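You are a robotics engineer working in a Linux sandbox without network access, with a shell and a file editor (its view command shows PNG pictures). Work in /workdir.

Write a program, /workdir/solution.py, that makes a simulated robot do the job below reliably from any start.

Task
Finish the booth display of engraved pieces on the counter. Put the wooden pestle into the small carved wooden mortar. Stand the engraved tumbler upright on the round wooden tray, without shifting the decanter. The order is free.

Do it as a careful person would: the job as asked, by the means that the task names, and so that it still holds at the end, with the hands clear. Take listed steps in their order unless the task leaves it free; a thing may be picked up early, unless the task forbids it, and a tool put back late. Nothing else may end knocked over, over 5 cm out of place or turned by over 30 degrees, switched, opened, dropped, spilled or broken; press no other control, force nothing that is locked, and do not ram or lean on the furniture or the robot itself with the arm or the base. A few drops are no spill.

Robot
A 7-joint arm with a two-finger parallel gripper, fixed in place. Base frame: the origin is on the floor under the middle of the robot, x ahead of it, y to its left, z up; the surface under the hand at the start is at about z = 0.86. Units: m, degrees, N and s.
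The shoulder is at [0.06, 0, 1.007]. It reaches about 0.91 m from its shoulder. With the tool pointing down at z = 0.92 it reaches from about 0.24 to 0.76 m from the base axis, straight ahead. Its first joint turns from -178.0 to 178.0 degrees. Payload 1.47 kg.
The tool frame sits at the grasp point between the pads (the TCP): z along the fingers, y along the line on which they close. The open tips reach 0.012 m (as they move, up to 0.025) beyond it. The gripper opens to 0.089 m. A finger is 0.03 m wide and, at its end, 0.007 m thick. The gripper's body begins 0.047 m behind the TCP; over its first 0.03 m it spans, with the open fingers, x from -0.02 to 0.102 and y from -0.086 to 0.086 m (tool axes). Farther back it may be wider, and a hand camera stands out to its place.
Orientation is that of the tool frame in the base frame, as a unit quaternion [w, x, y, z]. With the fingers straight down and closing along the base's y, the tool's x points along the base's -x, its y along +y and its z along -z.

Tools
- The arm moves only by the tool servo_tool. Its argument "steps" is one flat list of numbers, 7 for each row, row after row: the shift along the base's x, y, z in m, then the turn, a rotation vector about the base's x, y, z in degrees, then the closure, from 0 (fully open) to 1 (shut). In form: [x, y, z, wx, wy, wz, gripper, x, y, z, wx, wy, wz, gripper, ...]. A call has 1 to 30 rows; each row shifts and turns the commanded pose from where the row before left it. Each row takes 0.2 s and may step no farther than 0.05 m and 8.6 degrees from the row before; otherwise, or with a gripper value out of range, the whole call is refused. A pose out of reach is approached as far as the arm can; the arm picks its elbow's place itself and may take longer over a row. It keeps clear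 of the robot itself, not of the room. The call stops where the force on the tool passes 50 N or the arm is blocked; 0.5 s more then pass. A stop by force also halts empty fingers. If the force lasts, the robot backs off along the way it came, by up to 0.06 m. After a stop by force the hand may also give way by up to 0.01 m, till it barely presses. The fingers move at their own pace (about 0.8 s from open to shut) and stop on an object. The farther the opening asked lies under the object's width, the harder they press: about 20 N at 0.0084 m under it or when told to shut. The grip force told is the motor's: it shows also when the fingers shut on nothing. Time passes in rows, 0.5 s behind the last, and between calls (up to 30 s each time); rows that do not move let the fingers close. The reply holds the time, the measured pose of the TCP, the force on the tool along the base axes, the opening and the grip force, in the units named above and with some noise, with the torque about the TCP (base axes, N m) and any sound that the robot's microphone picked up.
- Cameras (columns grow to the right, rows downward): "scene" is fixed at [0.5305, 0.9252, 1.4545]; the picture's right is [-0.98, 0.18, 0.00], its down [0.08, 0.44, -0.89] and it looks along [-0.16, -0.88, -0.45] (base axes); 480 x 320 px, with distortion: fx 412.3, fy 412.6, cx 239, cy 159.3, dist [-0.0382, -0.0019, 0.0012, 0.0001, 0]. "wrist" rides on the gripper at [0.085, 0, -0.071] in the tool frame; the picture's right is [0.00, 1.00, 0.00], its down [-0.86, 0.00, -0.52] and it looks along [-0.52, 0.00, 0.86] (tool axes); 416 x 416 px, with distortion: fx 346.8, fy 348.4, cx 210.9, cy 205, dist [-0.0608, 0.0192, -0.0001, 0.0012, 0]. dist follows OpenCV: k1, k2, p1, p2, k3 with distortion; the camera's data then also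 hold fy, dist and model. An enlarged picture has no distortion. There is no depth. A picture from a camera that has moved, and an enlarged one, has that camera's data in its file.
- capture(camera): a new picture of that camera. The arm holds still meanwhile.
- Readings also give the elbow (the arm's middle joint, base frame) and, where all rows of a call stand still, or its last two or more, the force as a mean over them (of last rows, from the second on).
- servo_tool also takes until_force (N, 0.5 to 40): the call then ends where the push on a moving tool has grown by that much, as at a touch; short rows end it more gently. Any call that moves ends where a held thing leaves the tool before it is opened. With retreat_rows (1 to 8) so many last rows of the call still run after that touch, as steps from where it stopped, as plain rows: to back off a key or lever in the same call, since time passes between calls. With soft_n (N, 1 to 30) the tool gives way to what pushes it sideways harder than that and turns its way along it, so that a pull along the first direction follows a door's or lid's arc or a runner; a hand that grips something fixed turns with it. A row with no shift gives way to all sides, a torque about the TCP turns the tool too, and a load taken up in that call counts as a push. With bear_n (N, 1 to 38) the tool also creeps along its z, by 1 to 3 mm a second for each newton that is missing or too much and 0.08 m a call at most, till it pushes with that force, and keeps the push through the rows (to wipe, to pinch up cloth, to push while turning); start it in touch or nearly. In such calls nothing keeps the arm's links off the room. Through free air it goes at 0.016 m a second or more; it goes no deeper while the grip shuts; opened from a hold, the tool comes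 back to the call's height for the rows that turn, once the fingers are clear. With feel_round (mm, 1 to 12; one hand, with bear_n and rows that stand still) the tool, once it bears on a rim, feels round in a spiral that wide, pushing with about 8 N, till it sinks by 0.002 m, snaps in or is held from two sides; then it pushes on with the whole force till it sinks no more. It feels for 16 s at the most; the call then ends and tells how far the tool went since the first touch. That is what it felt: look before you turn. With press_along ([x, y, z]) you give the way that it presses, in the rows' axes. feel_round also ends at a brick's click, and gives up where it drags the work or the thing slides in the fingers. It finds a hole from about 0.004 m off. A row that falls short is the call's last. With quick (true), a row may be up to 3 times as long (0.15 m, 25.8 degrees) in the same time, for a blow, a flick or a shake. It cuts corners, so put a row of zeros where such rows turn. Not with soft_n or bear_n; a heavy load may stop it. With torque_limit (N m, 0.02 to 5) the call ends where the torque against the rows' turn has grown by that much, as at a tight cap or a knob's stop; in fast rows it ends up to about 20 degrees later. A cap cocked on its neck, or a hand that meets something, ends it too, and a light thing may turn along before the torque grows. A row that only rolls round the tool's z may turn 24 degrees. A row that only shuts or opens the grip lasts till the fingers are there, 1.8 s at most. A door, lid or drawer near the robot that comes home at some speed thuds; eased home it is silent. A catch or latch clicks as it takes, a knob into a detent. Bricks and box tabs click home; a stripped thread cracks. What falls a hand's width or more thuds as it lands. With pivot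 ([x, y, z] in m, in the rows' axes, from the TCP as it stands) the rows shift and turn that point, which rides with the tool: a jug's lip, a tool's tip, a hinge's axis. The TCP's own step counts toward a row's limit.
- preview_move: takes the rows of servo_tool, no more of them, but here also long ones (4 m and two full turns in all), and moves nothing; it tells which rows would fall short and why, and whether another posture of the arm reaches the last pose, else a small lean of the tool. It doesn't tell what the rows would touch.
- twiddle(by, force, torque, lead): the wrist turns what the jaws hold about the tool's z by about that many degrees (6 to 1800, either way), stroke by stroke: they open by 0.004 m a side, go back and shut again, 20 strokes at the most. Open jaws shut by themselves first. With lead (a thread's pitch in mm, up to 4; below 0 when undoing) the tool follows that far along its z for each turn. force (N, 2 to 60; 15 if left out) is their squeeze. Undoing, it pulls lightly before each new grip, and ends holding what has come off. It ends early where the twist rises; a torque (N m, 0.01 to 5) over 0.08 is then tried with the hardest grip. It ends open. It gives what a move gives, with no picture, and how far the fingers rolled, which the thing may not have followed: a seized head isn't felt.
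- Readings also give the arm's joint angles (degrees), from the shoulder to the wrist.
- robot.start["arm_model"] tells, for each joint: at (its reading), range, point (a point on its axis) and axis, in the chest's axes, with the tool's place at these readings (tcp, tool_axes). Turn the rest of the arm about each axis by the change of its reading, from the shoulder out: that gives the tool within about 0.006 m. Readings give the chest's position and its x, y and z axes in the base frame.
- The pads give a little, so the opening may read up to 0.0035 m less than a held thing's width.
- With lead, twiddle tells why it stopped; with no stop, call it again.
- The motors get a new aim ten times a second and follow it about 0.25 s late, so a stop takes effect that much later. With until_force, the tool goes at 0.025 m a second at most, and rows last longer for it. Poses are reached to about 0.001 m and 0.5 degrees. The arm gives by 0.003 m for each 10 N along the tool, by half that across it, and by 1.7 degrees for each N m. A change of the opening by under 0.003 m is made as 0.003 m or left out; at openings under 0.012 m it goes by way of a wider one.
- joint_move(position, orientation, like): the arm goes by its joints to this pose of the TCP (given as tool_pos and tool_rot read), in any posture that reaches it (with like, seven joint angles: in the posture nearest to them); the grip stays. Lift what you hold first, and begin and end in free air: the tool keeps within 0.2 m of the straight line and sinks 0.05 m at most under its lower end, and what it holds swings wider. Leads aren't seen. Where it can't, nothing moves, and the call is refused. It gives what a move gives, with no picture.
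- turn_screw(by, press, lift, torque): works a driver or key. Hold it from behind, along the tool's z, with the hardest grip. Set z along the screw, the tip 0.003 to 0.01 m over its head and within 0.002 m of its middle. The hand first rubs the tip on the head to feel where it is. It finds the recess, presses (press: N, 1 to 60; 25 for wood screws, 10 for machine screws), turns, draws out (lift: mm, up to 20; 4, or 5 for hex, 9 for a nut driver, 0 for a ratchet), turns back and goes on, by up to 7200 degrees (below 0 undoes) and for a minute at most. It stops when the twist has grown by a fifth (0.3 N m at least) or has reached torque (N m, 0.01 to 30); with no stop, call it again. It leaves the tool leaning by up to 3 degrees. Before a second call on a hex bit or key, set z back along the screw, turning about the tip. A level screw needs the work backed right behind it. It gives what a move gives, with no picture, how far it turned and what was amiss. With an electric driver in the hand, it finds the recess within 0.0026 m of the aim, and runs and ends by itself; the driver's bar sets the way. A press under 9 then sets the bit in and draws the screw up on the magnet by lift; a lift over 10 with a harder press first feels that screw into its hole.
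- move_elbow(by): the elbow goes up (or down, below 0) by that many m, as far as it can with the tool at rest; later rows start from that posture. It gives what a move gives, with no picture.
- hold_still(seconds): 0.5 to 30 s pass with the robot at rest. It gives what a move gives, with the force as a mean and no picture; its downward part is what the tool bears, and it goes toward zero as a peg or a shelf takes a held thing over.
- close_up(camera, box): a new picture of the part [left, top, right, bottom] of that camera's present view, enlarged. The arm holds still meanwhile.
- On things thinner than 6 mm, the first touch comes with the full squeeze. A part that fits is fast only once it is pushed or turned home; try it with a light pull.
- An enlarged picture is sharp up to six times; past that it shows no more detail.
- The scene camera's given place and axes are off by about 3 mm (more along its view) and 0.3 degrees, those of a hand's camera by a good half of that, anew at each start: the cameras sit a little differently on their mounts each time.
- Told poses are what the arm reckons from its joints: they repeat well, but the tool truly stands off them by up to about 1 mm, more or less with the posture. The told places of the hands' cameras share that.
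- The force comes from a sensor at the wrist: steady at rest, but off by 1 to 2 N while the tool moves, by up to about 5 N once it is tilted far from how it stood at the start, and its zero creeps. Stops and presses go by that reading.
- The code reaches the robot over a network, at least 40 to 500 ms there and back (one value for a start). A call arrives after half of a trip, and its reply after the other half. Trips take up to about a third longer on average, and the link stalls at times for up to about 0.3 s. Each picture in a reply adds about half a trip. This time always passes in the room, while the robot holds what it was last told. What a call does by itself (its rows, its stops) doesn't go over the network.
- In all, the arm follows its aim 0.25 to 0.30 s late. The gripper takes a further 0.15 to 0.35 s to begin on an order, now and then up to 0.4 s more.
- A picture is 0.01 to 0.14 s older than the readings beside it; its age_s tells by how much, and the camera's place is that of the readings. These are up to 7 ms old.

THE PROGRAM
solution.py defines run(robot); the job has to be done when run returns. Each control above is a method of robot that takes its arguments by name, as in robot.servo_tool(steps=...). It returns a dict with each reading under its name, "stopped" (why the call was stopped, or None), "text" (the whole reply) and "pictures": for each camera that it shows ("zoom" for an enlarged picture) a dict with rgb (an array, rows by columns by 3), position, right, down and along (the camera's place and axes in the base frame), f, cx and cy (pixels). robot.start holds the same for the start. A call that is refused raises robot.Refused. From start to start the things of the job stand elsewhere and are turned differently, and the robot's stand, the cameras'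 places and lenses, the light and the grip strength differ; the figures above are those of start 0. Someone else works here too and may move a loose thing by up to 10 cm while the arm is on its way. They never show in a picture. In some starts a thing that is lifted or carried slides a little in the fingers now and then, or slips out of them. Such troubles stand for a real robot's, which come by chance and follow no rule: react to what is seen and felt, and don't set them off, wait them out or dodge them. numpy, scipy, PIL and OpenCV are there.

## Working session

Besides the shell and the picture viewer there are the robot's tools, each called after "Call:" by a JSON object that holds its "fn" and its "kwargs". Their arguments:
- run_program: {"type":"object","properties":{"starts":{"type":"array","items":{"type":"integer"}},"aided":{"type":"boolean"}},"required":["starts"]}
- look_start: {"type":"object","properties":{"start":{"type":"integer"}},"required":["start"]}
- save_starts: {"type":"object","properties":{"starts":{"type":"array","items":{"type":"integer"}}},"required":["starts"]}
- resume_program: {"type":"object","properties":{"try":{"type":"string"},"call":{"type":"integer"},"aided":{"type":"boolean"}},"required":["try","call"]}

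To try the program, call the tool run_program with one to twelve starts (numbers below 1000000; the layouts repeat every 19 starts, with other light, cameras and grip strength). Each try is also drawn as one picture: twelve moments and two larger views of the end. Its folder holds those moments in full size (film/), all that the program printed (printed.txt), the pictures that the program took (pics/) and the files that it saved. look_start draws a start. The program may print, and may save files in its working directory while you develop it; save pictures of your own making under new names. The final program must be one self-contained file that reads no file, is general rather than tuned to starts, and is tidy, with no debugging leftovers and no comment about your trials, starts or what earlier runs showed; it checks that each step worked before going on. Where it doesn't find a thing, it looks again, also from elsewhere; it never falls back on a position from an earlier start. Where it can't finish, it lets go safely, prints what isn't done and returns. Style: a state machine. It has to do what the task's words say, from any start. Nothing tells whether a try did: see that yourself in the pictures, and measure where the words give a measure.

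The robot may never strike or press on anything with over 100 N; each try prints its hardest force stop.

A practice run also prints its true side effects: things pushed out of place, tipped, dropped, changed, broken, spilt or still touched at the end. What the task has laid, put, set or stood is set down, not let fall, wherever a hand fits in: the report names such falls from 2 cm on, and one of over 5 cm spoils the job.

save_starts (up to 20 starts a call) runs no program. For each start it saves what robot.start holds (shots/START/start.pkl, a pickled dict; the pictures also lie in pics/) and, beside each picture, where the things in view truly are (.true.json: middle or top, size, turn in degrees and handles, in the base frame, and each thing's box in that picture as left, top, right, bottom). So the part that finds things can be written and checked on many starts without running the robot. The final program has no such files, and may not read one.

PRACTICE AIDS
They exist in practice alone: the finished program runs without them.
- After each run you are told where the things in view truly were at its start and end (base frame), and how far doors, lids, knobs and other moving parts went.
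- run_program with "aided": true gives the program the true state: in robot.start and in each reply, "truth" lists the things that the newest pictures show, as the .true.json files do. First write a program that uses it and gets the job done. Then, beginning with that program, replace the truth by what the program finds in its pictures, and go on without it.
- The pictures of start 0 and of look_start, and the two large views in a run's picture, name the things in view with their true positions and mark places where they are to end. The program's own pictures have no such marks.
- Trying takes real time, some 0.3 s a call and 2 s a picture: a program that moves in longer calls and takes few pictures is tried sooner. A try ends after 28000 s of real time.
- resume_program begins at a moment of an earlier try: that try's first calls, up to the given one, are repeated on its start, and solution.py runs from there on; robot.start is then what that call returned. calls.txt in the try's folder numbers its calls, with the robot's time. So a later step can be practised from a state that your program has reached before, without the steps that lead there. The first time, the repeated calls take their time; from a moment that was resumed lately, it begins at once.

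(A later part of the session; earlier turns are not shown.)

```bash
cd /workdir && cat exp_lib.py exp2.py ev.py
```

```text
def wrap(a): return (a+180)%360-180
def azim(p): return np.degrees(np.arctan2(p[1],p[0]-0.06))
def polar(r,az,z): return np.array([0.06+r*np.cos(np.radians(az)),r*np.sin(np.radians(az)),z])
def unit(a): return np.array([np.cos(np.radians(a)),np.sin(np.radians(a)),0])
class Arm:
    def __init__(s,robot):
        s.r=robot; s.K=Kin(robot.start); s.g=0; s.T={}; s.up(robot.start)
    def up(s,r):
        for t in r.get('truth',[]): s.T[t['name']]=t
        if 'tool_pos' in r:
            s.last=r; s.p=np.array(r['tool_pos']); w,x,y,z=r['tool_rot']; s.R=Rot.from_quat([x,y,z,w]).as_matrix()
        return r
    def angles(s):
        yaw=np.degrees(np.arctan2(s.R[0,1],-s.R[1,1])); u=unit(yaw)
        return yaw,np.degrees(np.arctan2(s.R[:,2]@u,-s.R[2,2]))
    def log(s,tag):
        r=s.last; print(tag,r['time_s'],r['tool_pos'],np.round(s.angles(),1),'F',r['ft_force'],r.get('mean force'),'w',r['gripper_width'],r['gripper_force'],np.round(r['joint angles']).astype(int),r['elbow'][2],(r['stopped'] or '')[:50],[l for l in r['text'].split('\n') if l.split(':')[0] not in('time_s','tool_pos','tool_rot','ft_force','mean force','wrist_torque','gripper_width','gripper_force','joint angles','elbow','chest position','chest axes') and not l.startswith('joints allow')])
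    def jump(s,p,yaw,tilt):
        R=frame(yaw,tilt); q,e=s.K.solve(p,R); x,y,z,w=Rot.from_matrix(R).as_quat()
        s.up(s.r.joint_move(position=list(map(float,p)),orientation=[w,x,y,z],like=list(np.degrees(q)))); s.log('jump %.3f %s'%(e,np.degrees(q).round()))
    def go(s,p,yaw=None,tilt=None,step=0.04,turn=7,**kw):
        y0,t0=s.angles(); yaw=y0 if yaw is None else yaw; tilt=t0 if tilt is None else tilt
        a0,a1=azim(s.p),azim(p); dy=wrap(yaw-a1)-wrap(y0-a0)+a1-a0
        p=np.array(p,float); p0=s.p.copy()
        n=int(max(1,np.ceil(np.linalg.norm(p-p0)/step),np.ceil(np.hypot(dy,tilt-t0)/turn)))
        rows=[]; pp,RR=s.p,s.R
        for i in range(1,n+1):
            f=i/n; pn=p0+f*(p-p0); Rn=frame(y0+f*dy,t0+f*(tilt-t0))
            rows.append([*(pn-pp),*Rot.from_matrix(Rn@RR.T).as_rotvec(degrees=True),s.g]); pp,RR=pn,Rn
        for i in range(0,n,30):
            r=s.up(s.r.servo_tool(steps=[float(v) for row in rows[i:i+30] for v in row],**kw))
            if r['stopped']: break
        s.log('go'); return r
    def grip(s,g):
        s.g=g; s.up(s.r.servo_tool(steps=[0,0,0,0,0,0,g]+[0,0,0,0,0,0,g]*2)); s.log('grip')
    def pic(s,c='wrist'):
        return s.up(s.r.capture(camera=c))['pictures'][c]
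    def zoom(s,P,half,c='scene'):
        p=s.r.start['pictures']['scene']; d=np.array(P)-p['position']; z=d@p['along']; cx=p['cx']+p['f']*(d@p['right'])/z; cy=p['cy']+p['f']*(d@p['down'])/z
        h=half*p['f']/z
        try: return s.up(s.r.close_up(camera='scene',box=[int(max(0,cx-1.5*h)),int(max(0,cy-h)),int(min(480,cx+1.5*h)),int(min(320,cy+h))]))
        except s.r.Refused as e: print(e)
import json
def run(robot):
    import sys
    sys.stdout=open('out.txt','w',buffering=1)
    A=Arm(robot); T=A.T; logs=[]
    def pic(tag):
        r=A.up(robot.capture(camera='wrist')); p=r['pictures']['wrist']
        logs.append(dict(tag=tag,pic=p,truth={t['name']:t for t in r['truth']},known=dict(T),p=A.p,R=A.R,w=A.last['gripper_width']))
    def rel(n):
        t=T[n]; print('   REL',n,t['centre'],t['yaw'],t['tilt'],np.round(A.R.T@(np.array(t['centre'])-A.p),4))
    import pickle
    try:
        C=lambda n:np.array(T[n]['centre'])
        A.jump(polar(0.36,-20,1.26),-20,28); pic('survey')
        for a in (15,50,85): 
            A.go(polar(0.36,a,1.26),a,28); pic('survey')
        for a in (70,35,0): 
            A.go(polar(0.52,a,1.26),a,50); pic('far')
        tray=np.array(T['wooden tray']['top']); az=azim(tray)
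        A.go(polar(np.hypot(*tray[:2])-0.25,az,1.2),az,55); pic('tray')
        mor=C('wooden mortar'); am=azim(mor)
        tilt=35
        tum=C('engraved tumbler'); yaw=azim(tum)+60
        A.go(np.r_[tum[:2],1.12],yaw,tilt); pic('tum_hi')
        for k in range(4):
            tum=C('engraved tumbler'); G=np.array([tum[0],tum[1],0.958-0.024])
            A.go(G+[0,0,0.06],yaw,tilt); pic('tum_lo'); rel('engraved tumbler')
            if np.linalg.norm(C('engraved tumbler')-tum)>0.003: print('MOVED'); continue
            r=A.go(G,yaw,tilt,step=0.005,until_force=3); pic('tum_at')
            if r['stopped']: print('MOVEDLATE'); A.go(A.p+[0,0,0.03]); continue
            break
        A.grip(1); pic('tum_held'); rel('engraved tumbler')
        A.go(G+[0,0,0.04],step=0.02); A.up(robot.hold_still(seconds=0.5)); A.log('hold'); pic('tum_held'); rel('engraved tumbler')
        d=unit(az); S=tray-0.055*d; S[2]=G[2]+0.012; ya=azim(S)
        A.go(S+[0,0,0.035]-0.13*unit(ya),ya,tilt,step=0.025,turn=5); pic('tum_held'); rel('engraved tumbler')
        A.go(S+[0,0,0.035],ya,tilt,step=0.025); pic('tum_held'); rel('engraved tumbler')
        A.go(S-[0,0,0.012],ya,tilt,step=0.002,until_force=3); pic('tum_set'); rel('engraved tumbler')
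        A.grip(0); pic('tum_open')
        A.go(A.p+[0,0,0.07],step=0.02); pic('tum_done'); rel('engraved tumbler')
        A.go(polar(np.hypot(*S[:2])-0.16,az,1.1),az,55); pic('tum_done')
        A.go(polar(np.hypot(*mor[:2])-0.22,am,1.15),am,55); pic('mortar')
        pes=C('wooden pestle')
        A.go(polar(0.4,azim(pes),1.15),azim(pes),20); pic('pes_far')
        A.g=0.35
        for h in (0.13,0.05,0.05,0.05):
            pes=C('wooden pestle'); hd=T['wooden pestle']['yaw']+90
            G=pes-0.044*unit(hd); G[2]=0.86+0.030
            A.go(G+[0,0,h],hd+180,-25); pic('pes_hi' if h>0.1 else 'pes_lo'); rel('wooden pestle')
            if np.linalg.norm(C('wooden pestle')-pes)>0.003: print('MOVED'); continue
            if h<0.1: break
        A.go(G,hd+180,-25,step=0.005,until_force=5); pic('pes_at')
        A.grip(1); pic('pes_held'); rel('wooden pestle')
        A.go(G+[0,0,0.05],step=0.02); pic('pes_held'); rel('wooden pestle')
        A.go(polar(0.45,am,0.95),am,-5,step=0.025); pic('pes_held'); rel('wooden pestle')
        M=np.array([mor[0],mor[1],1.085])
        A.go(M-0.13*unit(am),am,42,step=0.025,turn=5); pic('mortar_held'); rel('wooden pestle')
        mor=C('wooden mortar'); M=np.array([mor[0],mor[1],1.085])
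        pc=A.R.T@(C('wooden pestle')-A.p); tip=frame(am,75)@(pc+0.061*np.array([-np.cos(np.radians(25)),0,np.sin(np.radians(25))]))
        M=np.array([mor[0],mor[1],0.98])-tip-0.005*unit(am)
        A.go(M-0.06*unit(am),am,75,step=0.025,turn=5); pic('mortar_held'); rel('wooden pestle')
        A.go(M,am,75,step=0.02,turn=5); pic('mortar_over'); rel('wooden pestle'); rel('wooden mortar')
        A.go(M-[0,0,0.1]+0.007*unit(am),am,75,step=0.004,until_force=2.5); pic('pes_in'); rel('wooden pestle'); rel('wooden mortar'); A.zoom(A.p-[0,0,0.03],0.1)
        A.grip(0.5); pic('pes_open'); rel('wooden pestle')
        A.go(A.p-0.08*unit(am)+[0,0,0.03],step=0.015); pic('pes_done'); rel('wooden pestle')
        A.g=0; A.go(polar(np.hypot(*mor[:2])-0.22,am,1.15),am,55); pic('pes_done'); rel('wooden pestle'); rel('wooden mortar')
    finally:
        pickle.dump(logs,open('log.pkl','wb'))
import pickle,glob,sys,time
DBG=[];IMG=[]
exec(open('src/1_head.py').read()); exec(open('src/2_vision.py').read())
np.set_printoptions(precision=1,suppress=True,linewidth=200,legacy='1.25')
def fingers(p,R,w):
    tip=0.027-0.013*(w/0.089)**2; out=[]
    for s in (-1,1):
        for z0,z1,t in ((-0.04,tip,0.009),(-0.04,tip-0.010,0.018),(-0.045,tip-0.04,0.05)):
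            out.append(p+np.array([(x,s*y,z) for x in(-.016,.016) for y in(w/2-.001,w/2+t) for z in(z0,z1)])@R.T)
    return out
def logs(pat):
    for d in sorted(glob.glob(pat)):
        try: L=pickle.load(open(d+'/log.pkl','rb'))
        except: continue
        for i,l in enumerate(L): yield d[5:],i,l,View(l['pic'],fingers(l['p'],l['R'],l['w']))
def tr(l,n):
    K=l['known'].get(n); return None if K is None else np.array(K.get('top') or K['centre'])
def insight(V,P,m):
    return V.sample(V.shade,(P+level(np.arange(0,360,30.))*m)[None])[1].mean()
if __name__=='__main__':
    what=sys.argv[1]; pat=sys.argv[2] if len(sys.argv)>2 else 'runs/00[67]*'
    st={}; t0=time.time()
    for d,i,l,V in logs(pat):
        DBG.clear(); tag=l['tag']
        if what=='tum':
            if tag not in('survey','far','tray','tum_hi','tum_lo','pes_far','mortar'): continue
            T=tr(l,'engraved tumbler'); r=find_tumbler(V); dz=0.049; m=0.037
        if what=='mor':
            if tag not in('survey','far','tray','mortar','mortar_held','pes_done','tum_hi','tum_done'): continue
            T=tr(l,'wooden mortar'); r=find_mortar(V); dz=0.052; m=0.037
            if r is not None: f=mortar_is_filled(V,r); tag+='_F' if f else ''
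        if what=='tray':
            if tag not in('survey','far','tray','mortar'): continue
            T=tr(l,'wooden tray'); r=find_tray(V); dz=0; m=0.16
            if tag=='tray': s=find_free_spot(V,r); print(d,DBG[-1],None if s is None else ((s-T)*1000,round(gap(s,tr(l,'glass decanter'))*1000)))
        if what=='pes':
            if tag not in('survey','far','tray','mortar','pes_far','pes_hi','pes_lo','tum_hi'): continue
            T=tr(l,'wooden pestle'); r=find_pestle(V); dz=0; m=0.06
            if r is not None:
                a=wrap(bearing(r.head)-l['known']['wooden pestle']['yaw']-90); r=r.centre+[0,0,a/1000]
        vis=0 if T is None else insight(V,T+dz*UP,m)
        S=st.setdefault(tag,dict(n=0,miss=0,err=[],sc=[],neg=[]))
        if r is None:
            if vis>0.95: S['miss']+=1; print('miss',d,i,tag,DBG)
            elif vis<0.3: S['neg'].append(DBG[0])
        else:
            e=(r-T-dz*UP)*1000 if T is not None else np.ones(3)*999
            if np.hypot(*e[:2])>8 or abs(e[2])>10: print('BAD',d,i,tag,e,DBG)
            else: S['err'].append([np.hypot(*e[:2]),e[2]]); S['sc'].append(DBG[0]); S['last']=S.get('last',[])+[DBG[-1]]
    for t,S in st.items():
        E=np.array(S['err']).reshape(-1,2)
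        print(t,'found',len(E),'miss',S['miss'],*(('err mean/max',E.mean(0),abs(E).max(0),'minscore',min(S['sc'])) if len(E) else ()),'maxneg',max(S['neg'],default=None), S.get('last',[])[:int(sys.argv[3]) if len(sys.argv)>3 else 0])
    print(time.time()-t0)
    if IMG: cv2.imwrite('v/a.png',np.hstack(IMG).clip(0,255).astype(np.uint8))
```

View /workdir/start0/pics/000_scene.png

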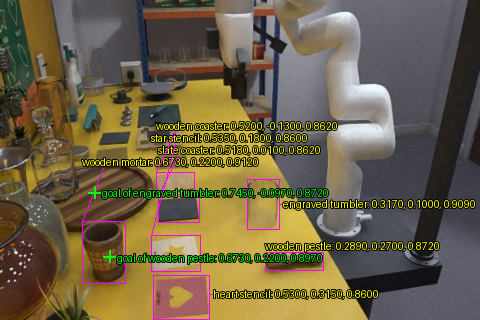

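```bash
cd /workdir && ls runs/007_start0 runs/007_start0/film && cat runs/007_start0/out.txt | cut -c1-220 | head -70; cat sheet.py
```

```text
runs/007_start0:
calls.txt
film
film.png
log.pkl
out.txt
pics
printed.txt
solution.py

runs/007_start0/film:
00_0s.png
01_0s.png
02_6s.png
03_6s.png
04_6s.png
05_11s.png
06_11s.png
07_17s.png
08_17s.png
09_17s.png
10_20s.png
11_20s.png
jump 0.000 [-20. -36.   0. 110.  -0.  78.  -0.] 3.6 [0.3983, -0.1231, 1.2599] [-19.9  28. ] F [0.0, 0.0, -0.3] None w 0.0888 0.1 [-19 -36   0 110  -1  78   0] 1.2742  []
go 6.1 [0.4079, 0.0928, 1.2602] [15.  27.8] F [-0.1, -0.1, -0.1] None w 0.0888 0.2 [ -3 -37   9 110  10  79  -8] 1.2721  []
go 8.4 [0.2913, 0.276, 1.2599] [49.9 28.1] F [0.1, -0.2, 0.0] None w 0.0888 0.1 [ 13 -40  19 110  21  82 -18] 1.2629  []
go 10.9 [0.0911, 0.3586, 1.2598] [85.2 28.1] F [0.4, -0.3, 0.2] None w 0.0888 0.2 [ 30 -45  25 109  33  88 -27] 1.2481  []
go 13.1 [0.239, 0.4881, 1.2601] [69.9 49.8] F [0.3, -0.6, -0.3] None w 0.0888 0.1 [ 16 -31  39 113  39  46 -26] 1.278  []
go 16.6 [0.4853, 0.2991, 1.2602] [34.8 50.1] F [0.1, -0.2, 0.0] None w 0.0888 0.1 [ -4 -27  30 114  27  41 -18] 1.2888  []
go 19.4 [0.5802, 0.0002, 1.2602] [ 0.3 49.9] F [-0.3, 0.0, -0.2] None w 0.0888 0.0 [-24 -24  18 114  16  39 -11] 1.2949  []
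import sys,glob,cv2,numpy as np
d,pat=sys.argv[1],sys.argv[2]; nc=int(sys.argv[3]); sc=float(sys.argv[4]); sel=sys.argv[5:] 
fs=sorted(glob.glob(f'{d}/pics/*{pat}*.png'))
if sel: fs=[f for f in fs if f.split('/')[-1][:3] in [s.zfill(3) for s in sel]]
ims=[]
for f in fs:
    im=cv2.imread(f); im=cv2.resize(im,None,fx=sc,fy=sc,interpolation=cv2.INTER_AREA if sc<1 else cv2.INTER_CUBIC); cv2.putText(im,f.split('/')[-1][:3],(3,14),0,0.5,(255,255,255),2); ims.append(im)
H=max(i.shape[0] for i in ims);W=max(i.shape[1] for i in ims)
ims=[np.pad(i,((0,H-i.shape[0]),(0,W-i.shape[1]),(0,0))) for i in ims]
while len(ims)%nc: ims.append(ims[0]*0)
cv2.imwrite(f'v/{pat or "all"}.png',np.vstack([np.hstack(ims[i:i+nc]) for i in range(0,len(ims),nc)]))
```

```bash
cd /workdir && cat runs/007_start8/out.txt | cut -c1-230 | sed -n 8,70p; cat runs/007_start8/calls.txt | head -20 | cut -c1-200
```

```text
go 19.2 [0.4764, 0.361, 1.1991] [40.9 54.8] F [-0.5, 0.0, -0.1] None w 0.089 0.0 [  4 -22  33 124  31  22 -23] 1.2951  []
go 22.2 [0.2882, 0.2913, 1.1203] [112.   35.3] F [-0.1, -0.2, -0.2] None w 0.089 0.0 [ 28 -30   2 127  37  80 -88] 1.287  []
go 23.8 [0.2888, 0.2923, 0.9934] [112.1  34.8] F [-0.3, -0.3, 0.1] None w 0.089 0.1 [ 30 -27   4 144  41  62 -99] 1.292  []
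   REL engraved tumbler [0.245, 0.33, 0.909] 8.0 0 [-0.0061 -0.0262  0.0987]
MOVED
go 25.0 [0.2445, 0.3299, 0.9944] [112.   34.7] F [-0.2, -0.2, -0.1] None w 0.089 0.1 [ 34 -30  10 147  45  58 -92] 1.2861  []
   REL engraved tumbler [0.229, 0.343, 0.909] 7.0 0 [-0.0339 -0.0093  0.0804]
MOVED
go 26.1 [0.229, 0.3432, 0.9943] [112.1  35.1] F [-0.1, 0.1, 0.1] None w 0.089 0.0 [ 35 -31  12 148  47  56 -91] 1.2849  []
   REL engraved tumbler [0.229, 0.343, 0.909] 7.0 0 [-0.0492 -0.0004  0.0697]
go 29.5 [0.2293, 0.3429, 0.9341] [112.  35.] F [-0.3, -0.3, 0.4] None w 0.089 0.1 [ 37 -25  13 153  53  47 -98] 1.2939  []
grip 31.5 [0.2295, 0.343, 0.9341] [112.  35.] F [-0.2, -0.2, 0.5] [-0.04, -0.14, 0.36] w 0.072 27.9 [ 37 -25  13 153  53  47 -98] 1.2939  []
   REL engraved tumbler [0.229, 0.343, 0.909] 7.0 0 [-0.0143 -0.0005  0.0207]
go 32.7 [0.2295, 0.3431, 0.976] [112.  35.] F [1.2, 0.1, -0.9] None w 0.072 8.2 [ 35 -30  13 149  49  54 -93] 1.287  []
hold 33.8 [0.2288, 0.3427, 0.976] [112.1  35.1] F [1.5, 0.9, 2.5] [1.42, 0.5, 2.0] w 0.072 27.6 [ 35 -30  13 150  49  54 -93] 1.287  []
   REL engraved tumbler [0.228, 0.347, 0.909] 4.0 0 [-0.035   0.0006  0.0573]
go 37.8 [0.433, 0.3709, 0.9831] [55.9 35.5] F [-1.7, 1.7, 4.2] None w 0.0134 28.0 [ 18  -8  27 136  35  20 -40] 1.3041 stopped in row 12: the held thing left the tool; t ['stopped in row 12: the held thing left the tool; the comma
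   REL engraved tumbler [0.416, 0.35, 0.917] -58.0 49 [-0.0602 -0.0006  0.0383]
go 39.9 [0.5675, 0.4433, 0.9783] [43.6 34.9] F [-0.3, -0.1, 0.0] None w 0.0 22.0 [ 23  20  19 106 -12  21   5] 1.2659 stopped in row 7: the held thing left the tool; th ['stopped in row 7: the held thing left the tool; the command
   REL engraved tumbler [0.539, 0.246, 0.902] 99.0 90 [-0.173   0.1223 -0.0261]
go 45.9 [0.5885, 0.4586, 0.9342] [40.6 35. ] F [-0.2, 0.0, 0.1] None w 0.0 22.0 [ 28  28  13 101 -17  18  12] 1.2429  []
   REL engraved tumbler [0.538, -0.127, 0.897] -92.0 90 [-0.3652  0.4116 -0.2099]
grip 48.1 [0.5885, 0.4586, 0.9345] [40.6 35. ] F [-0.2, -0.2, 0.1] [-0.33, -0.25, 0.01] w 0.089 0.0 [ 28  28  14 101 -17  18  12] 1.2431  []
go 49.8 [0.5881, 0.4583, 1.0041] [40.6 35. ] F [0.0, -0.3, -0.3] None w 0.089 0.1 [ 26  23  17  97 -13  27   9] 1.258  []
   REL engraved tumbler [0.538, -0.127, 0.897] -92.0 90 [-0.4049  0.4116 -0.1524]
go 51.4 [0.5038, 0.3835, 1.0996] [40.7 55. ] F [-0.4, 0.0, 0.3] None w 0.089 0.0 [ 23  -8  19 131  14   2 -11] 1.3041  []
go 54.0 [0.2078, 0.5255, 1.1501] [74.5 54.8] F [-0.1, -0.2, 0.5] None w 0.089 0.1 [ 51 -20  24 132  26  13 -20] 1.2988  []
go 56.0 [0.0496, 0.3996, 1.1503] [91.2 20.4] F [0.1, -0.5, 0.2] None w 0.089 0.0 [ 56 -34  24 121  18  71 -15] 1.2759  []
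go 61.1 [0.0186, 0.3992, 1.0206] [-135.1  -25.4] F [-0.4, -0.2, 0.0] None w 0.0579 0.0 [  79  -27   24  138  -13   54 -117] 1.2892  []
   REL wooden pestle [0.049, 0.431, 0.872] -45.0 90 [0.0241 0.0024 0.1531]
go 62.5 [0.018, 0.4005, 0.9396] [-135.1  -24.9] F [-0.4, -0.2, 0.0] None w 0.0579 0.1 [  76  -22   27  147  -18   41 -110] 1.2969  []
   REL wooden pestle [0.049, 0.431, 0.872] -45.0 90 [-0.0109 -0.0001  0.0796]
go 65.3 [0.0177, 0.3989, 0.8893] [-135.1  -25. ] F [-0.3, 0.1, 0.0] None w 0.0579 0.0 [  72  -16   31  151  -25   32 -102] 1.301  []
grip 67.6 [0.0177, 0.3992, 0.8896] [-135.  -25.] F [-0.4, 0.1, -0.1] [-0.33, 0.04, 0.06] w 0.023 28.2 [  72  -16   31  151  -25   32 -102] 1.301  []
   REL wooden pestle [0.049, 0.431, 0.872] -45.0 90 [-0.033   0.0002  0.0348]
go 69.0 [0.0184, 0.3997, 0.9407] [-135.   -24.8] F [0.1, -0.7, -0.6] None w 0.023 27.9 [  76  -22   27  147  -17   41 -110] 1.2961  []
   REL wooden pestle [0.049, 0.431, 0.923] -45.0 90 [-0.0323  0.0005  0.0344]
go 74.2 [0.181, 0.4327, 0.9493] [74.3 -5.2] F [0.0, -0.3, -0.4] None w 0.023 27.9 [ 52   1  23 118   0  66   0] 1.2989  []
   REL wooden pestle [0.171, 0.398, 0.918] 165.0 70 [-0.0331 -0.0002  0.0344]
go 77.0 [0.227, 0.594, 1.0855] [74.2 42.2] F [-0.3, -0.5, -0.2] None w 0.023 27.5 [ 51   0  24 116   0  22   0] 1.2998  []
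   REL wooden pestle [0.226, 0.593, 1.037] 165.0 23 [-0.0335 -0.0007  0.0351]
go 79.4 [0.2355, 0.6219, 1.0808] [74.3 75. ] F [-0.4, -0.2, -0.2] None w 0.023 27.4 [ 93  12 -22 129  -6 -35   8] 1.283  []
   REL wooden pestle [0.243, 0.645, 1.04] 165.0 10 [-0.0332  0.0007  0.034 ]
go 80.8 [0.2523, 0.6801, 1.081] [74.4 75. ] F [-0.5, -0.5, 0.2] None w 0.023 27.7 [ 88  22 -18 114 -10 -31  15] 1.2609  []
   REL wooden pestle [0.258, 0.704, 1.04] 165.0 10 [-0.0332 -0.0007  0.0343]
   REL wooden mortar [0.262, 0.719, 0.912] 148.0 0 [-0.1528  0.      0.0825]
go 86.3 [0.2519, 0.684, 0.9949] [74.4 75.1] F [-0.4, -0.4, 1.0] None w 0.023 27.7 [ 89  33 -20 114  -7 -42  15] 1.2249 stopped in row 24: the force on the tool changed b ["stopped in row 24: the force on the tool changed by as muc
   REL wooden pestle [0.259, 0.708, 0.954] 165.0 10 [-0.0331  0.0002  0.0347]
   REL wooden mortar [0.262, 0.719, 0.912] 148.0 0 [-0.0707 -0.0001  0.0565]
grip 88.3 [0.2519, 0.684, 0.995] [74.4 75.1] F [-0.3, -0.2, 0.6] [-0.41, -0.28, 0.51] w 0.0445 0.0 [ 89  33 -20 114  -7 -42  15] 1.2249  []
   REL wooden pestle [0.258, 0.704, 0.954] 165.0 14 [-0.0342  0.0003  0.0308]
go 90.4 [0.2302, 0.6067, 1.0253] [74.4 74.8] F [-0.3, -0.2, -0.2] None w 0.0445 0.0 [ 92  17 -21 133  -5 -45   9] 1.2719  []
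   REL wooden pestle [0.258, 0.704, 0.954] 165.0 14 [-0.0422  0.0008  0.1164]
go 92.1 [0.2072, 0.5249, 1.1477] [73.8 55.1] F [-0.2, -0.3, 0.2] None w 0.089 0.0 [ 55 -20  20 133  20  11 -15] 1.3  []
   REL wooden pestle [0.258, 0.704, 0.954] 165.0 14 [-0.0523 -0.0027  0.2635]
   REL wooden mortar [0.262, 0.719, 0.912] 148.0 0 [-0.0779 -0.0033  0.3003]
1 3.4 s joint_move
2 3.5 s capture
3 5.5 s servo_tool
4 5.6 s capture
5 7.5 s servo_tool
6 7.7 s capture
7 9.6 s servo_tool
8 9.7 s capture
9 11.5 s servo_tool
10 11.6 s capture
11 13.9 s servo_tool
12 14.1 s capture
13 16.4 s servo_tool
14 16.5 s capture
15 19.2 s servo_tool
16 19.3 s capture
17 22.2 s servo_tool
18 22.3 s capture
19 23.8 s servo_tool
20 23.9 s capture
```

```bash
cd /workdir && python3 sheet.py runs/007_start4 wrist 7 0.55 && ls shots | head -30 && python3 - <<'E'
import json,glob
f=sorted(glob.glob('shots/0/pics/*scene*.true.json'))[0]
for t in json.load(open(f)): print(t)
E
```

```text
0
1
10
11
12
13
14
15
16
17
18
2
3
4
5
6
7
8
9
time_s
things
```

View /workdir/v/wrist.png

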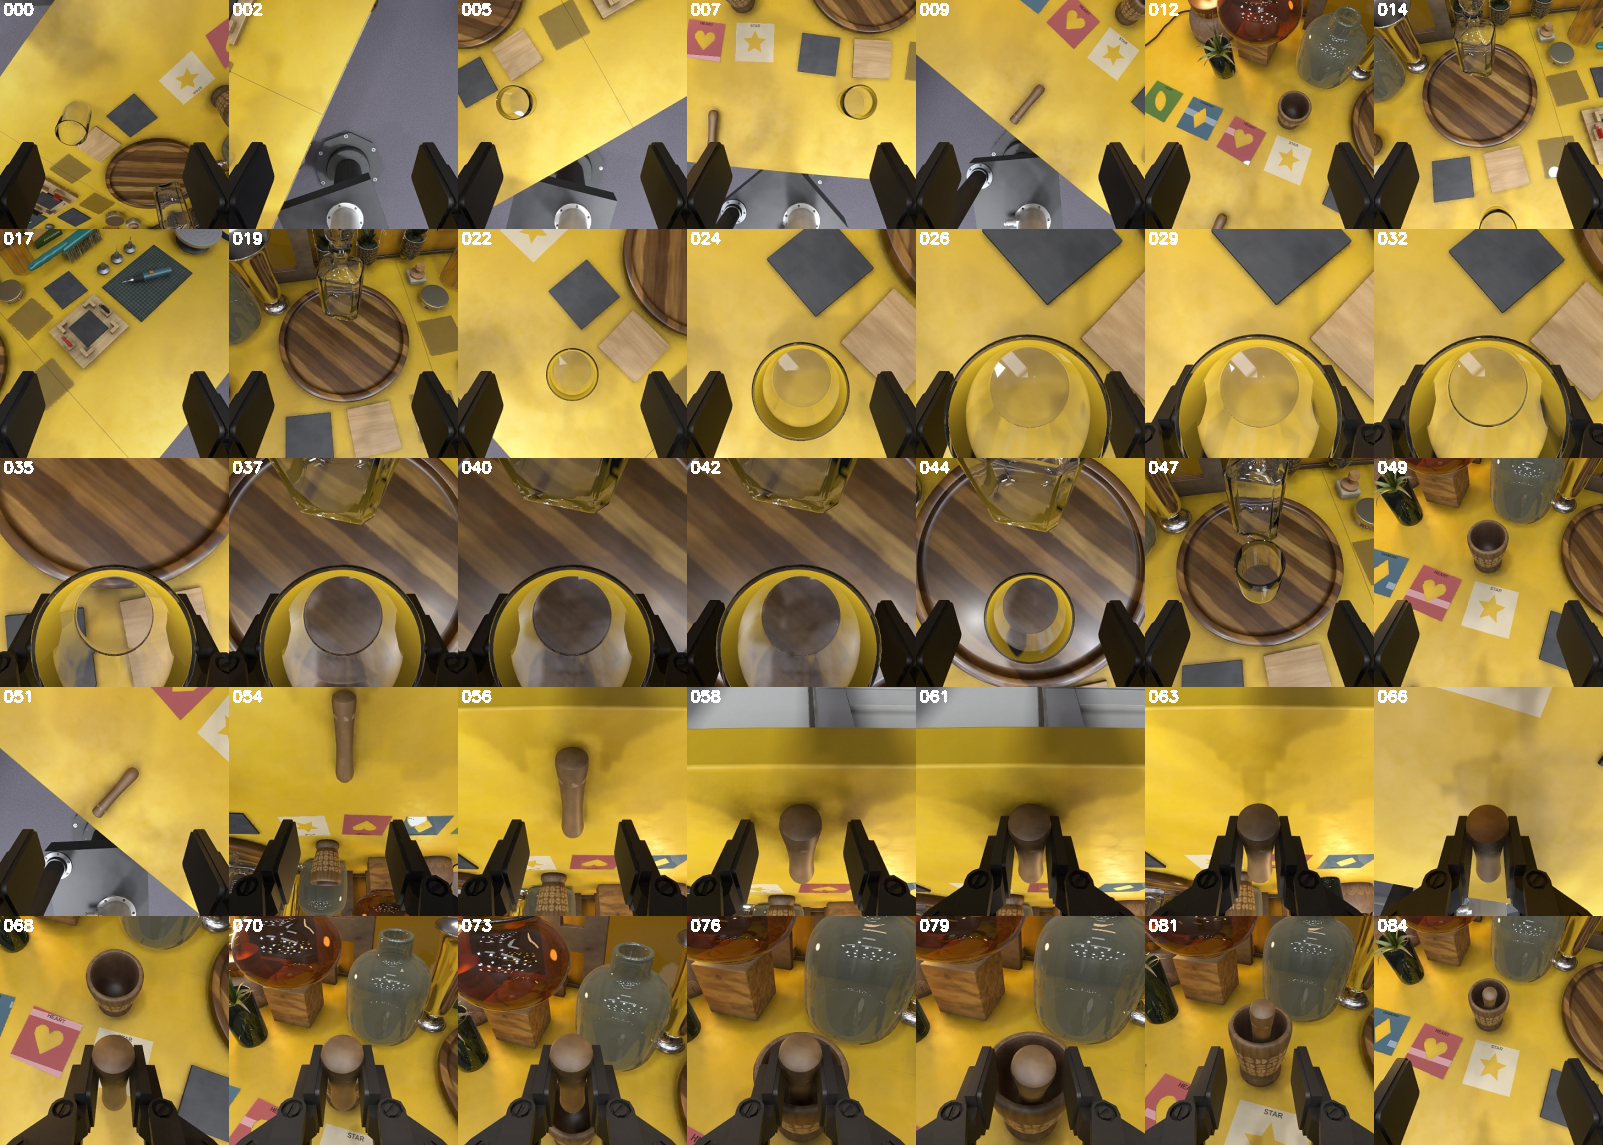

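```bash
cd /workdir && python3 - <<'E'
import json,glob,numpy as np
for s in range(19):
    T={}
    for f in sorted(glob.glob(f'shots/{s}/pics/*.true.json')):
        for t in json.load(open(f))['things']: T[t['name']]=t
    def P(n):
        if n not in T: return '   --   '
        c=T[n].get('centre') or T[n].get('top'); return '%.2f/%4.0f'%(np.hypot(c[0]-.06,c[1]),np.degrees(np.arctan2(c[1],c[0]-.06)))
    c=lambda n: np.array((T[n].get('centre') or T[n].get('top'))[:2]) if n in T else np.full(2,np.nan)
    print(s,'tum',P('engraved tumbler'),'pes',P('wooden pestle'),'hd',T.get('wooden pestle',{}).get('yaw',np.nan)+90,'mor',P('wooden mortar'),'tray',P('wooden tray'),'t-p %.2f'%np.linalg.norm(c('engraved tumbler')-c('wooden pestle')))
print(list(T))
E
```

```text
0 tum 0.28/  21 pes 0.35/  50 hd 0.0 mor 0.65/  20 tray 0.69/  -8 t-p 0.17
1 tum 0.41/  41 pes 0.43/  91 hd 45.0 mor 0.72/  66 tray 0.76/  41 t-p 0.36
2 tum 0.34/ -36 pes 0.32/  44 hd 0.0 mor 0.64/  13 tray 0.70/ -12 t-p 0.42
3 tum 0.36/ -17 pes 0.40/  34 hd 0.0 mor 0.80/  20 tray 0.80/ -11 t-p 0.32
4 tum 0.42/  33 pes 0.40/  87 hd 45.0 mor 0.68/  63 tray 0.76/  37 t-p 0.37
5 tum 0.32/   9 pes 0.35/  50 hd 0.0 mor 0.62/  19 tray 0.69/  -8 t-p 0.23
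6 tum 0.33/  44 pes 0.43/  91 hd 45.0 mor 0.75/  67 tray 0.76/  41 t-p 0.32
7 tum 0.38/ -16 pes 0.43/  39 hd 0.0 mor 0.82/  24 tray 0.79/  -7 t-p 0.38
8 tum 0.37/  52 pes 0.43/  91 hd 45.0 mor 0.75/  74 tray 0.76/  41 t-p 0.28
9 tum 0.33/  54 pes 0.43/  91 hd 45.0 mor 0.70/  66 tray 0.76/  41 t-p 0.26
10 tum 0.32/  24 pes 0.35/  50 hd 0.0 mor 0.73/  27 tray 0.69/  -8 t-p 0.15
11 tum 0.41/  72 pes 0.47/  96 hd 45.0 mor 0.74/  74 tray 0.75/  45 t-p 0.19
12 tum 0.30/  29 pes 0.39/  54 hd 0.0 mor 0.75/  30 tray 0.69/  -4 t-p 0.18
13 tum 0.33/  54 pes 0.47/  87 hd 45.0 mor 0.79/  65 tray 0.80/  41 t-p 0.26
14 tum 0.39/  73 pes 0.43/  91 hd 45.0 mor 0.71/  69 tray 0.76/  41 t-p 0.14
15 tum 0.40/  23 pes 0.43/  91 hd 45.0 mor 0.74/  70 tray 0.76/  41 t-p 0.47
16 tum 0.25/  40 pes 0.47/  96 hd 45.0 mor 0.76/  77 tray 0.75/  45 t-p 0.39
17 tum 0.37/  80 pes 0.43/  91 hd 45.0 mor 0.73/  71 tray 0.76/  41 t-p 0.10
18 tum 0.33/  31 pes 0.35/  50 hd 0.0 mor 0.65/  26 tray 0.69/  -8 t-p 0.11
['wooden pestle', 'wooden mortar', 'engraved tumbler', 'wooden tray', 'wooden coaster', 'slate coaster']
```

```bash
cd /workdir && python3 - <<'E'
import pickle
s=pickle.load(open('shots/0/start.pkl','rb'))
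print(s.keys())
for j in s['arm_model']['joints']: print(j)
E
grep -rh -i -A3 "preview\|fall short" runs/00[2-5]*/printed.txt | cut -c1-400 | head -20
```

```text
dict_keys(['stopped', 'text', 'time_s', 'tool_pos', 'tool_rot', 'ft_force', 'wrist_torque', 'gripper_width', 'gripper_force', 'joint angles', 'elbow', 'chest position', 'chest axes', 'pictures', 'arm_model'])
{'stopped': None, 'text': 'would fall short: row 1 (row 1: joint 7 at its end (1 is at the shoulder); short by 0.138 m and 0.0 degrees; no clear posture reaches the last pose from here)', 'would fall short': 'row 1 (row 1: joint 7 at its end (1 is at the shoulder); short by 0.138 m and 0.0 degrees; no clear posture reaches the last pose from here)', 'truth': [{'name': 'wooden pestle', 'centre': [0
time_s: 2.5
tool_pos: [0.4349, -0.0608, 1.1835]
tool_rot: [-0.002, 0.0, 1.0, 0.001]Traceback (most recent call last):
  File "<stdin>", line 4, in <module>
KeyError: 'joints'
```

```bash
cd /workdir && python3 - <<'E'
import pickle
s=pickle.load(open('shots/0/start.pkl','rb'))
print(s['arm_model'])
E
cat kin.py
```

```text
{'at': [84.68, -35.54, -40.24, 97.61, -23.56, 109.26, -138.06], 'range': [[-175.0, 175.0], [-116.0, 118.0], [-175.0, 175.0], [-3.0, 181.0], [-175.0, 175.0], [-95.0, 178.0], [-175.0, 175.0]], 'point': [[0.06, 0.0, 0.0], [0.06, 0.0, 0.0], [0.0442, -0.1696, 0.2384], [0.081, -0.1403, 0.2617], [0.3244, 0.0369, 0.4425], [0.3244, 0.0369, 0.4425], [0.3812, 0.0876, 0.3457]], 'axis': [[0.0, 0.0, 1.0], [-0.9957, 0.0928, 0.0], [-0.0539, -0.5788, 0.8137], [-0.7113, 0.5942, 0.3755], [0.7018, 0.6303, 0.3321], [-0.6678, 0.7444, -0.0016], [0.0028, 0.0003, -1.0]], 'slides': [False, False, False, False, False, False, False], 'tcp': [0.3817, 0.0877, 0.1959], 'tool_axes': [[-1.0, 0.0009, -0.0028], [0.0009, 1.0,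 0.0003], [0.0028, 0.0003, -1.0]]}
import numpy as np
from scipy.spatial.transform import Rotation as Rot
def frame(yaw,tilt):
    c,s=np.cos(np.radians(yaw)),np.sin(np.radians(yaw)); ct,st=np.cos(np.radians(tilt)),np.sin(np.radians(tilt))
    x=np.array([ct*c,ct*s,st]); z=np.array([st*c,st*s,-ct])
    return np.column_stack([x,np.cross(z,x),z])
class Kin:
    def __init__(s,start):
        m=start['arm_model']; o=np.array(start['chest position'])
        s.q0=np.radians(m['at']); s.lim=np.radians(m['range']); s.pt=np.array(m['point'])+o
        s.ax=np.array(m['axis']); s.ax/=np.linalg.norm(s.ax,axis=1)[:,None]
        s.tcp=np.array(m['tcp'])+o; s.R=Rot.from_matrix(np.array(m['tool_axes']).T).as_matrix()
    def fk(s,q):
        R=np.eye(3); t=np.zeros(3); P=[];A=[]
        Rs=Rot.from_rotvec(s.ax*(q-s.q0)[:,None]).as_matrix()
        for i in range(7):
            P.append(R@s.pt[i]+t); A.append(R@s.ax[i])
            t=t+R@(s.pt[i]-Rs[i]@s.pt[i]); R=R@Rs[i]
        return R@s.tcp+t,R@s.R,np.array(P),np.array(A)
    def ik(s,p,R,q,rest=None):
        q=q.copy(); rest=q.copy() if rest is None else rest
        for it in range(150):
            t,M,P,A=s.fk(q)
            e=np.r_[p-t,0.3*Rot.from_matrix(R@M.T).as_rotvec()]
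            J=np.vstack([np.cross(A,t-P).T,0.3*A.T])
            Ji=J.T@np.linalg.inv(J@J.T+1e-4*np.eye(6))
            w=np.array([0,0,1,0,.3,0,0])
            dq=Ji@e+(np.eye(7)-Ji@J)@(w*(rest-q))*(0.3 if it<100 else 0)
            dq*=min(1,0.25/max(abs(dq).max(),1e-9))
            q=np.clip(q+dq,s.lim[:,0]+.05,s.lim[:,1]-.05)
            if abs(dq).max()<1e-3: break
        return q,np.linalg.norm(e)
    def solve(s,p,R):
        az=np.arctan2(p[1],p[0]-0.06)
        yaw=np.arctan2(R[0,1],-R[1,1])
        j7=-((yaw-az+np.pi)%(2*np.pi)-np.pi)
        q=np.array([az,-0.2,0,1.2,0,1.2,0]); best=None
        for sg in (1,):
            q[6]=sg*j7
            r=s.ik(p,R,q,q*0)
            if best is None or r[1]<best[1]: best=r
        return best
if __name__=='__main__':
    import pickle
    np.set_printoptions(precision=3,suppress=True,linewidth=160)
    K=Kin(pickle.load(open('shots/0/start.pkl','rb')))
    for s in (3,5,17):
        d=pickle.load(open(f'shots/{s}/start.pkl','rb')); print(K.fk(np.radians(d['joint angles']))[0],d['tool_pos'])
    def show(tag,p,y,t):
        q,e=K.solve(np.array(p),frame(y,t)); P=K.fk(q)[2]
        print(tag,p,y,t,np.degrees(q).round(0),round(e,4),'elbow',P[3],'wrist',P[5])
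    for r in (0.3,0.37,0.47):
        for y in (0,45,70,90):
            for t in (30,40): show('tumb',[r,0,0.935],y,t)
    for r in (0.69,0.81):
        for t in (30,40): show('tray',[r,0,0.95],0,t)
    for r in (0.6,0.68,0.87,0.95):
        for t in (65,75,90): show('mortar',[r,0,1.0],0,t)
    show('pestle',[0.25,0.22,0.875],180,-15)
    show('pestle',[0.25,0.32,0.875],180,-15)
    show('pestle',[0.35,0.22,0.875],180,-15)
    for r in (0.3,0.4,0.5):
        for t in (20,31,45,60): show('look',[r,0,1.2],0,t)
```

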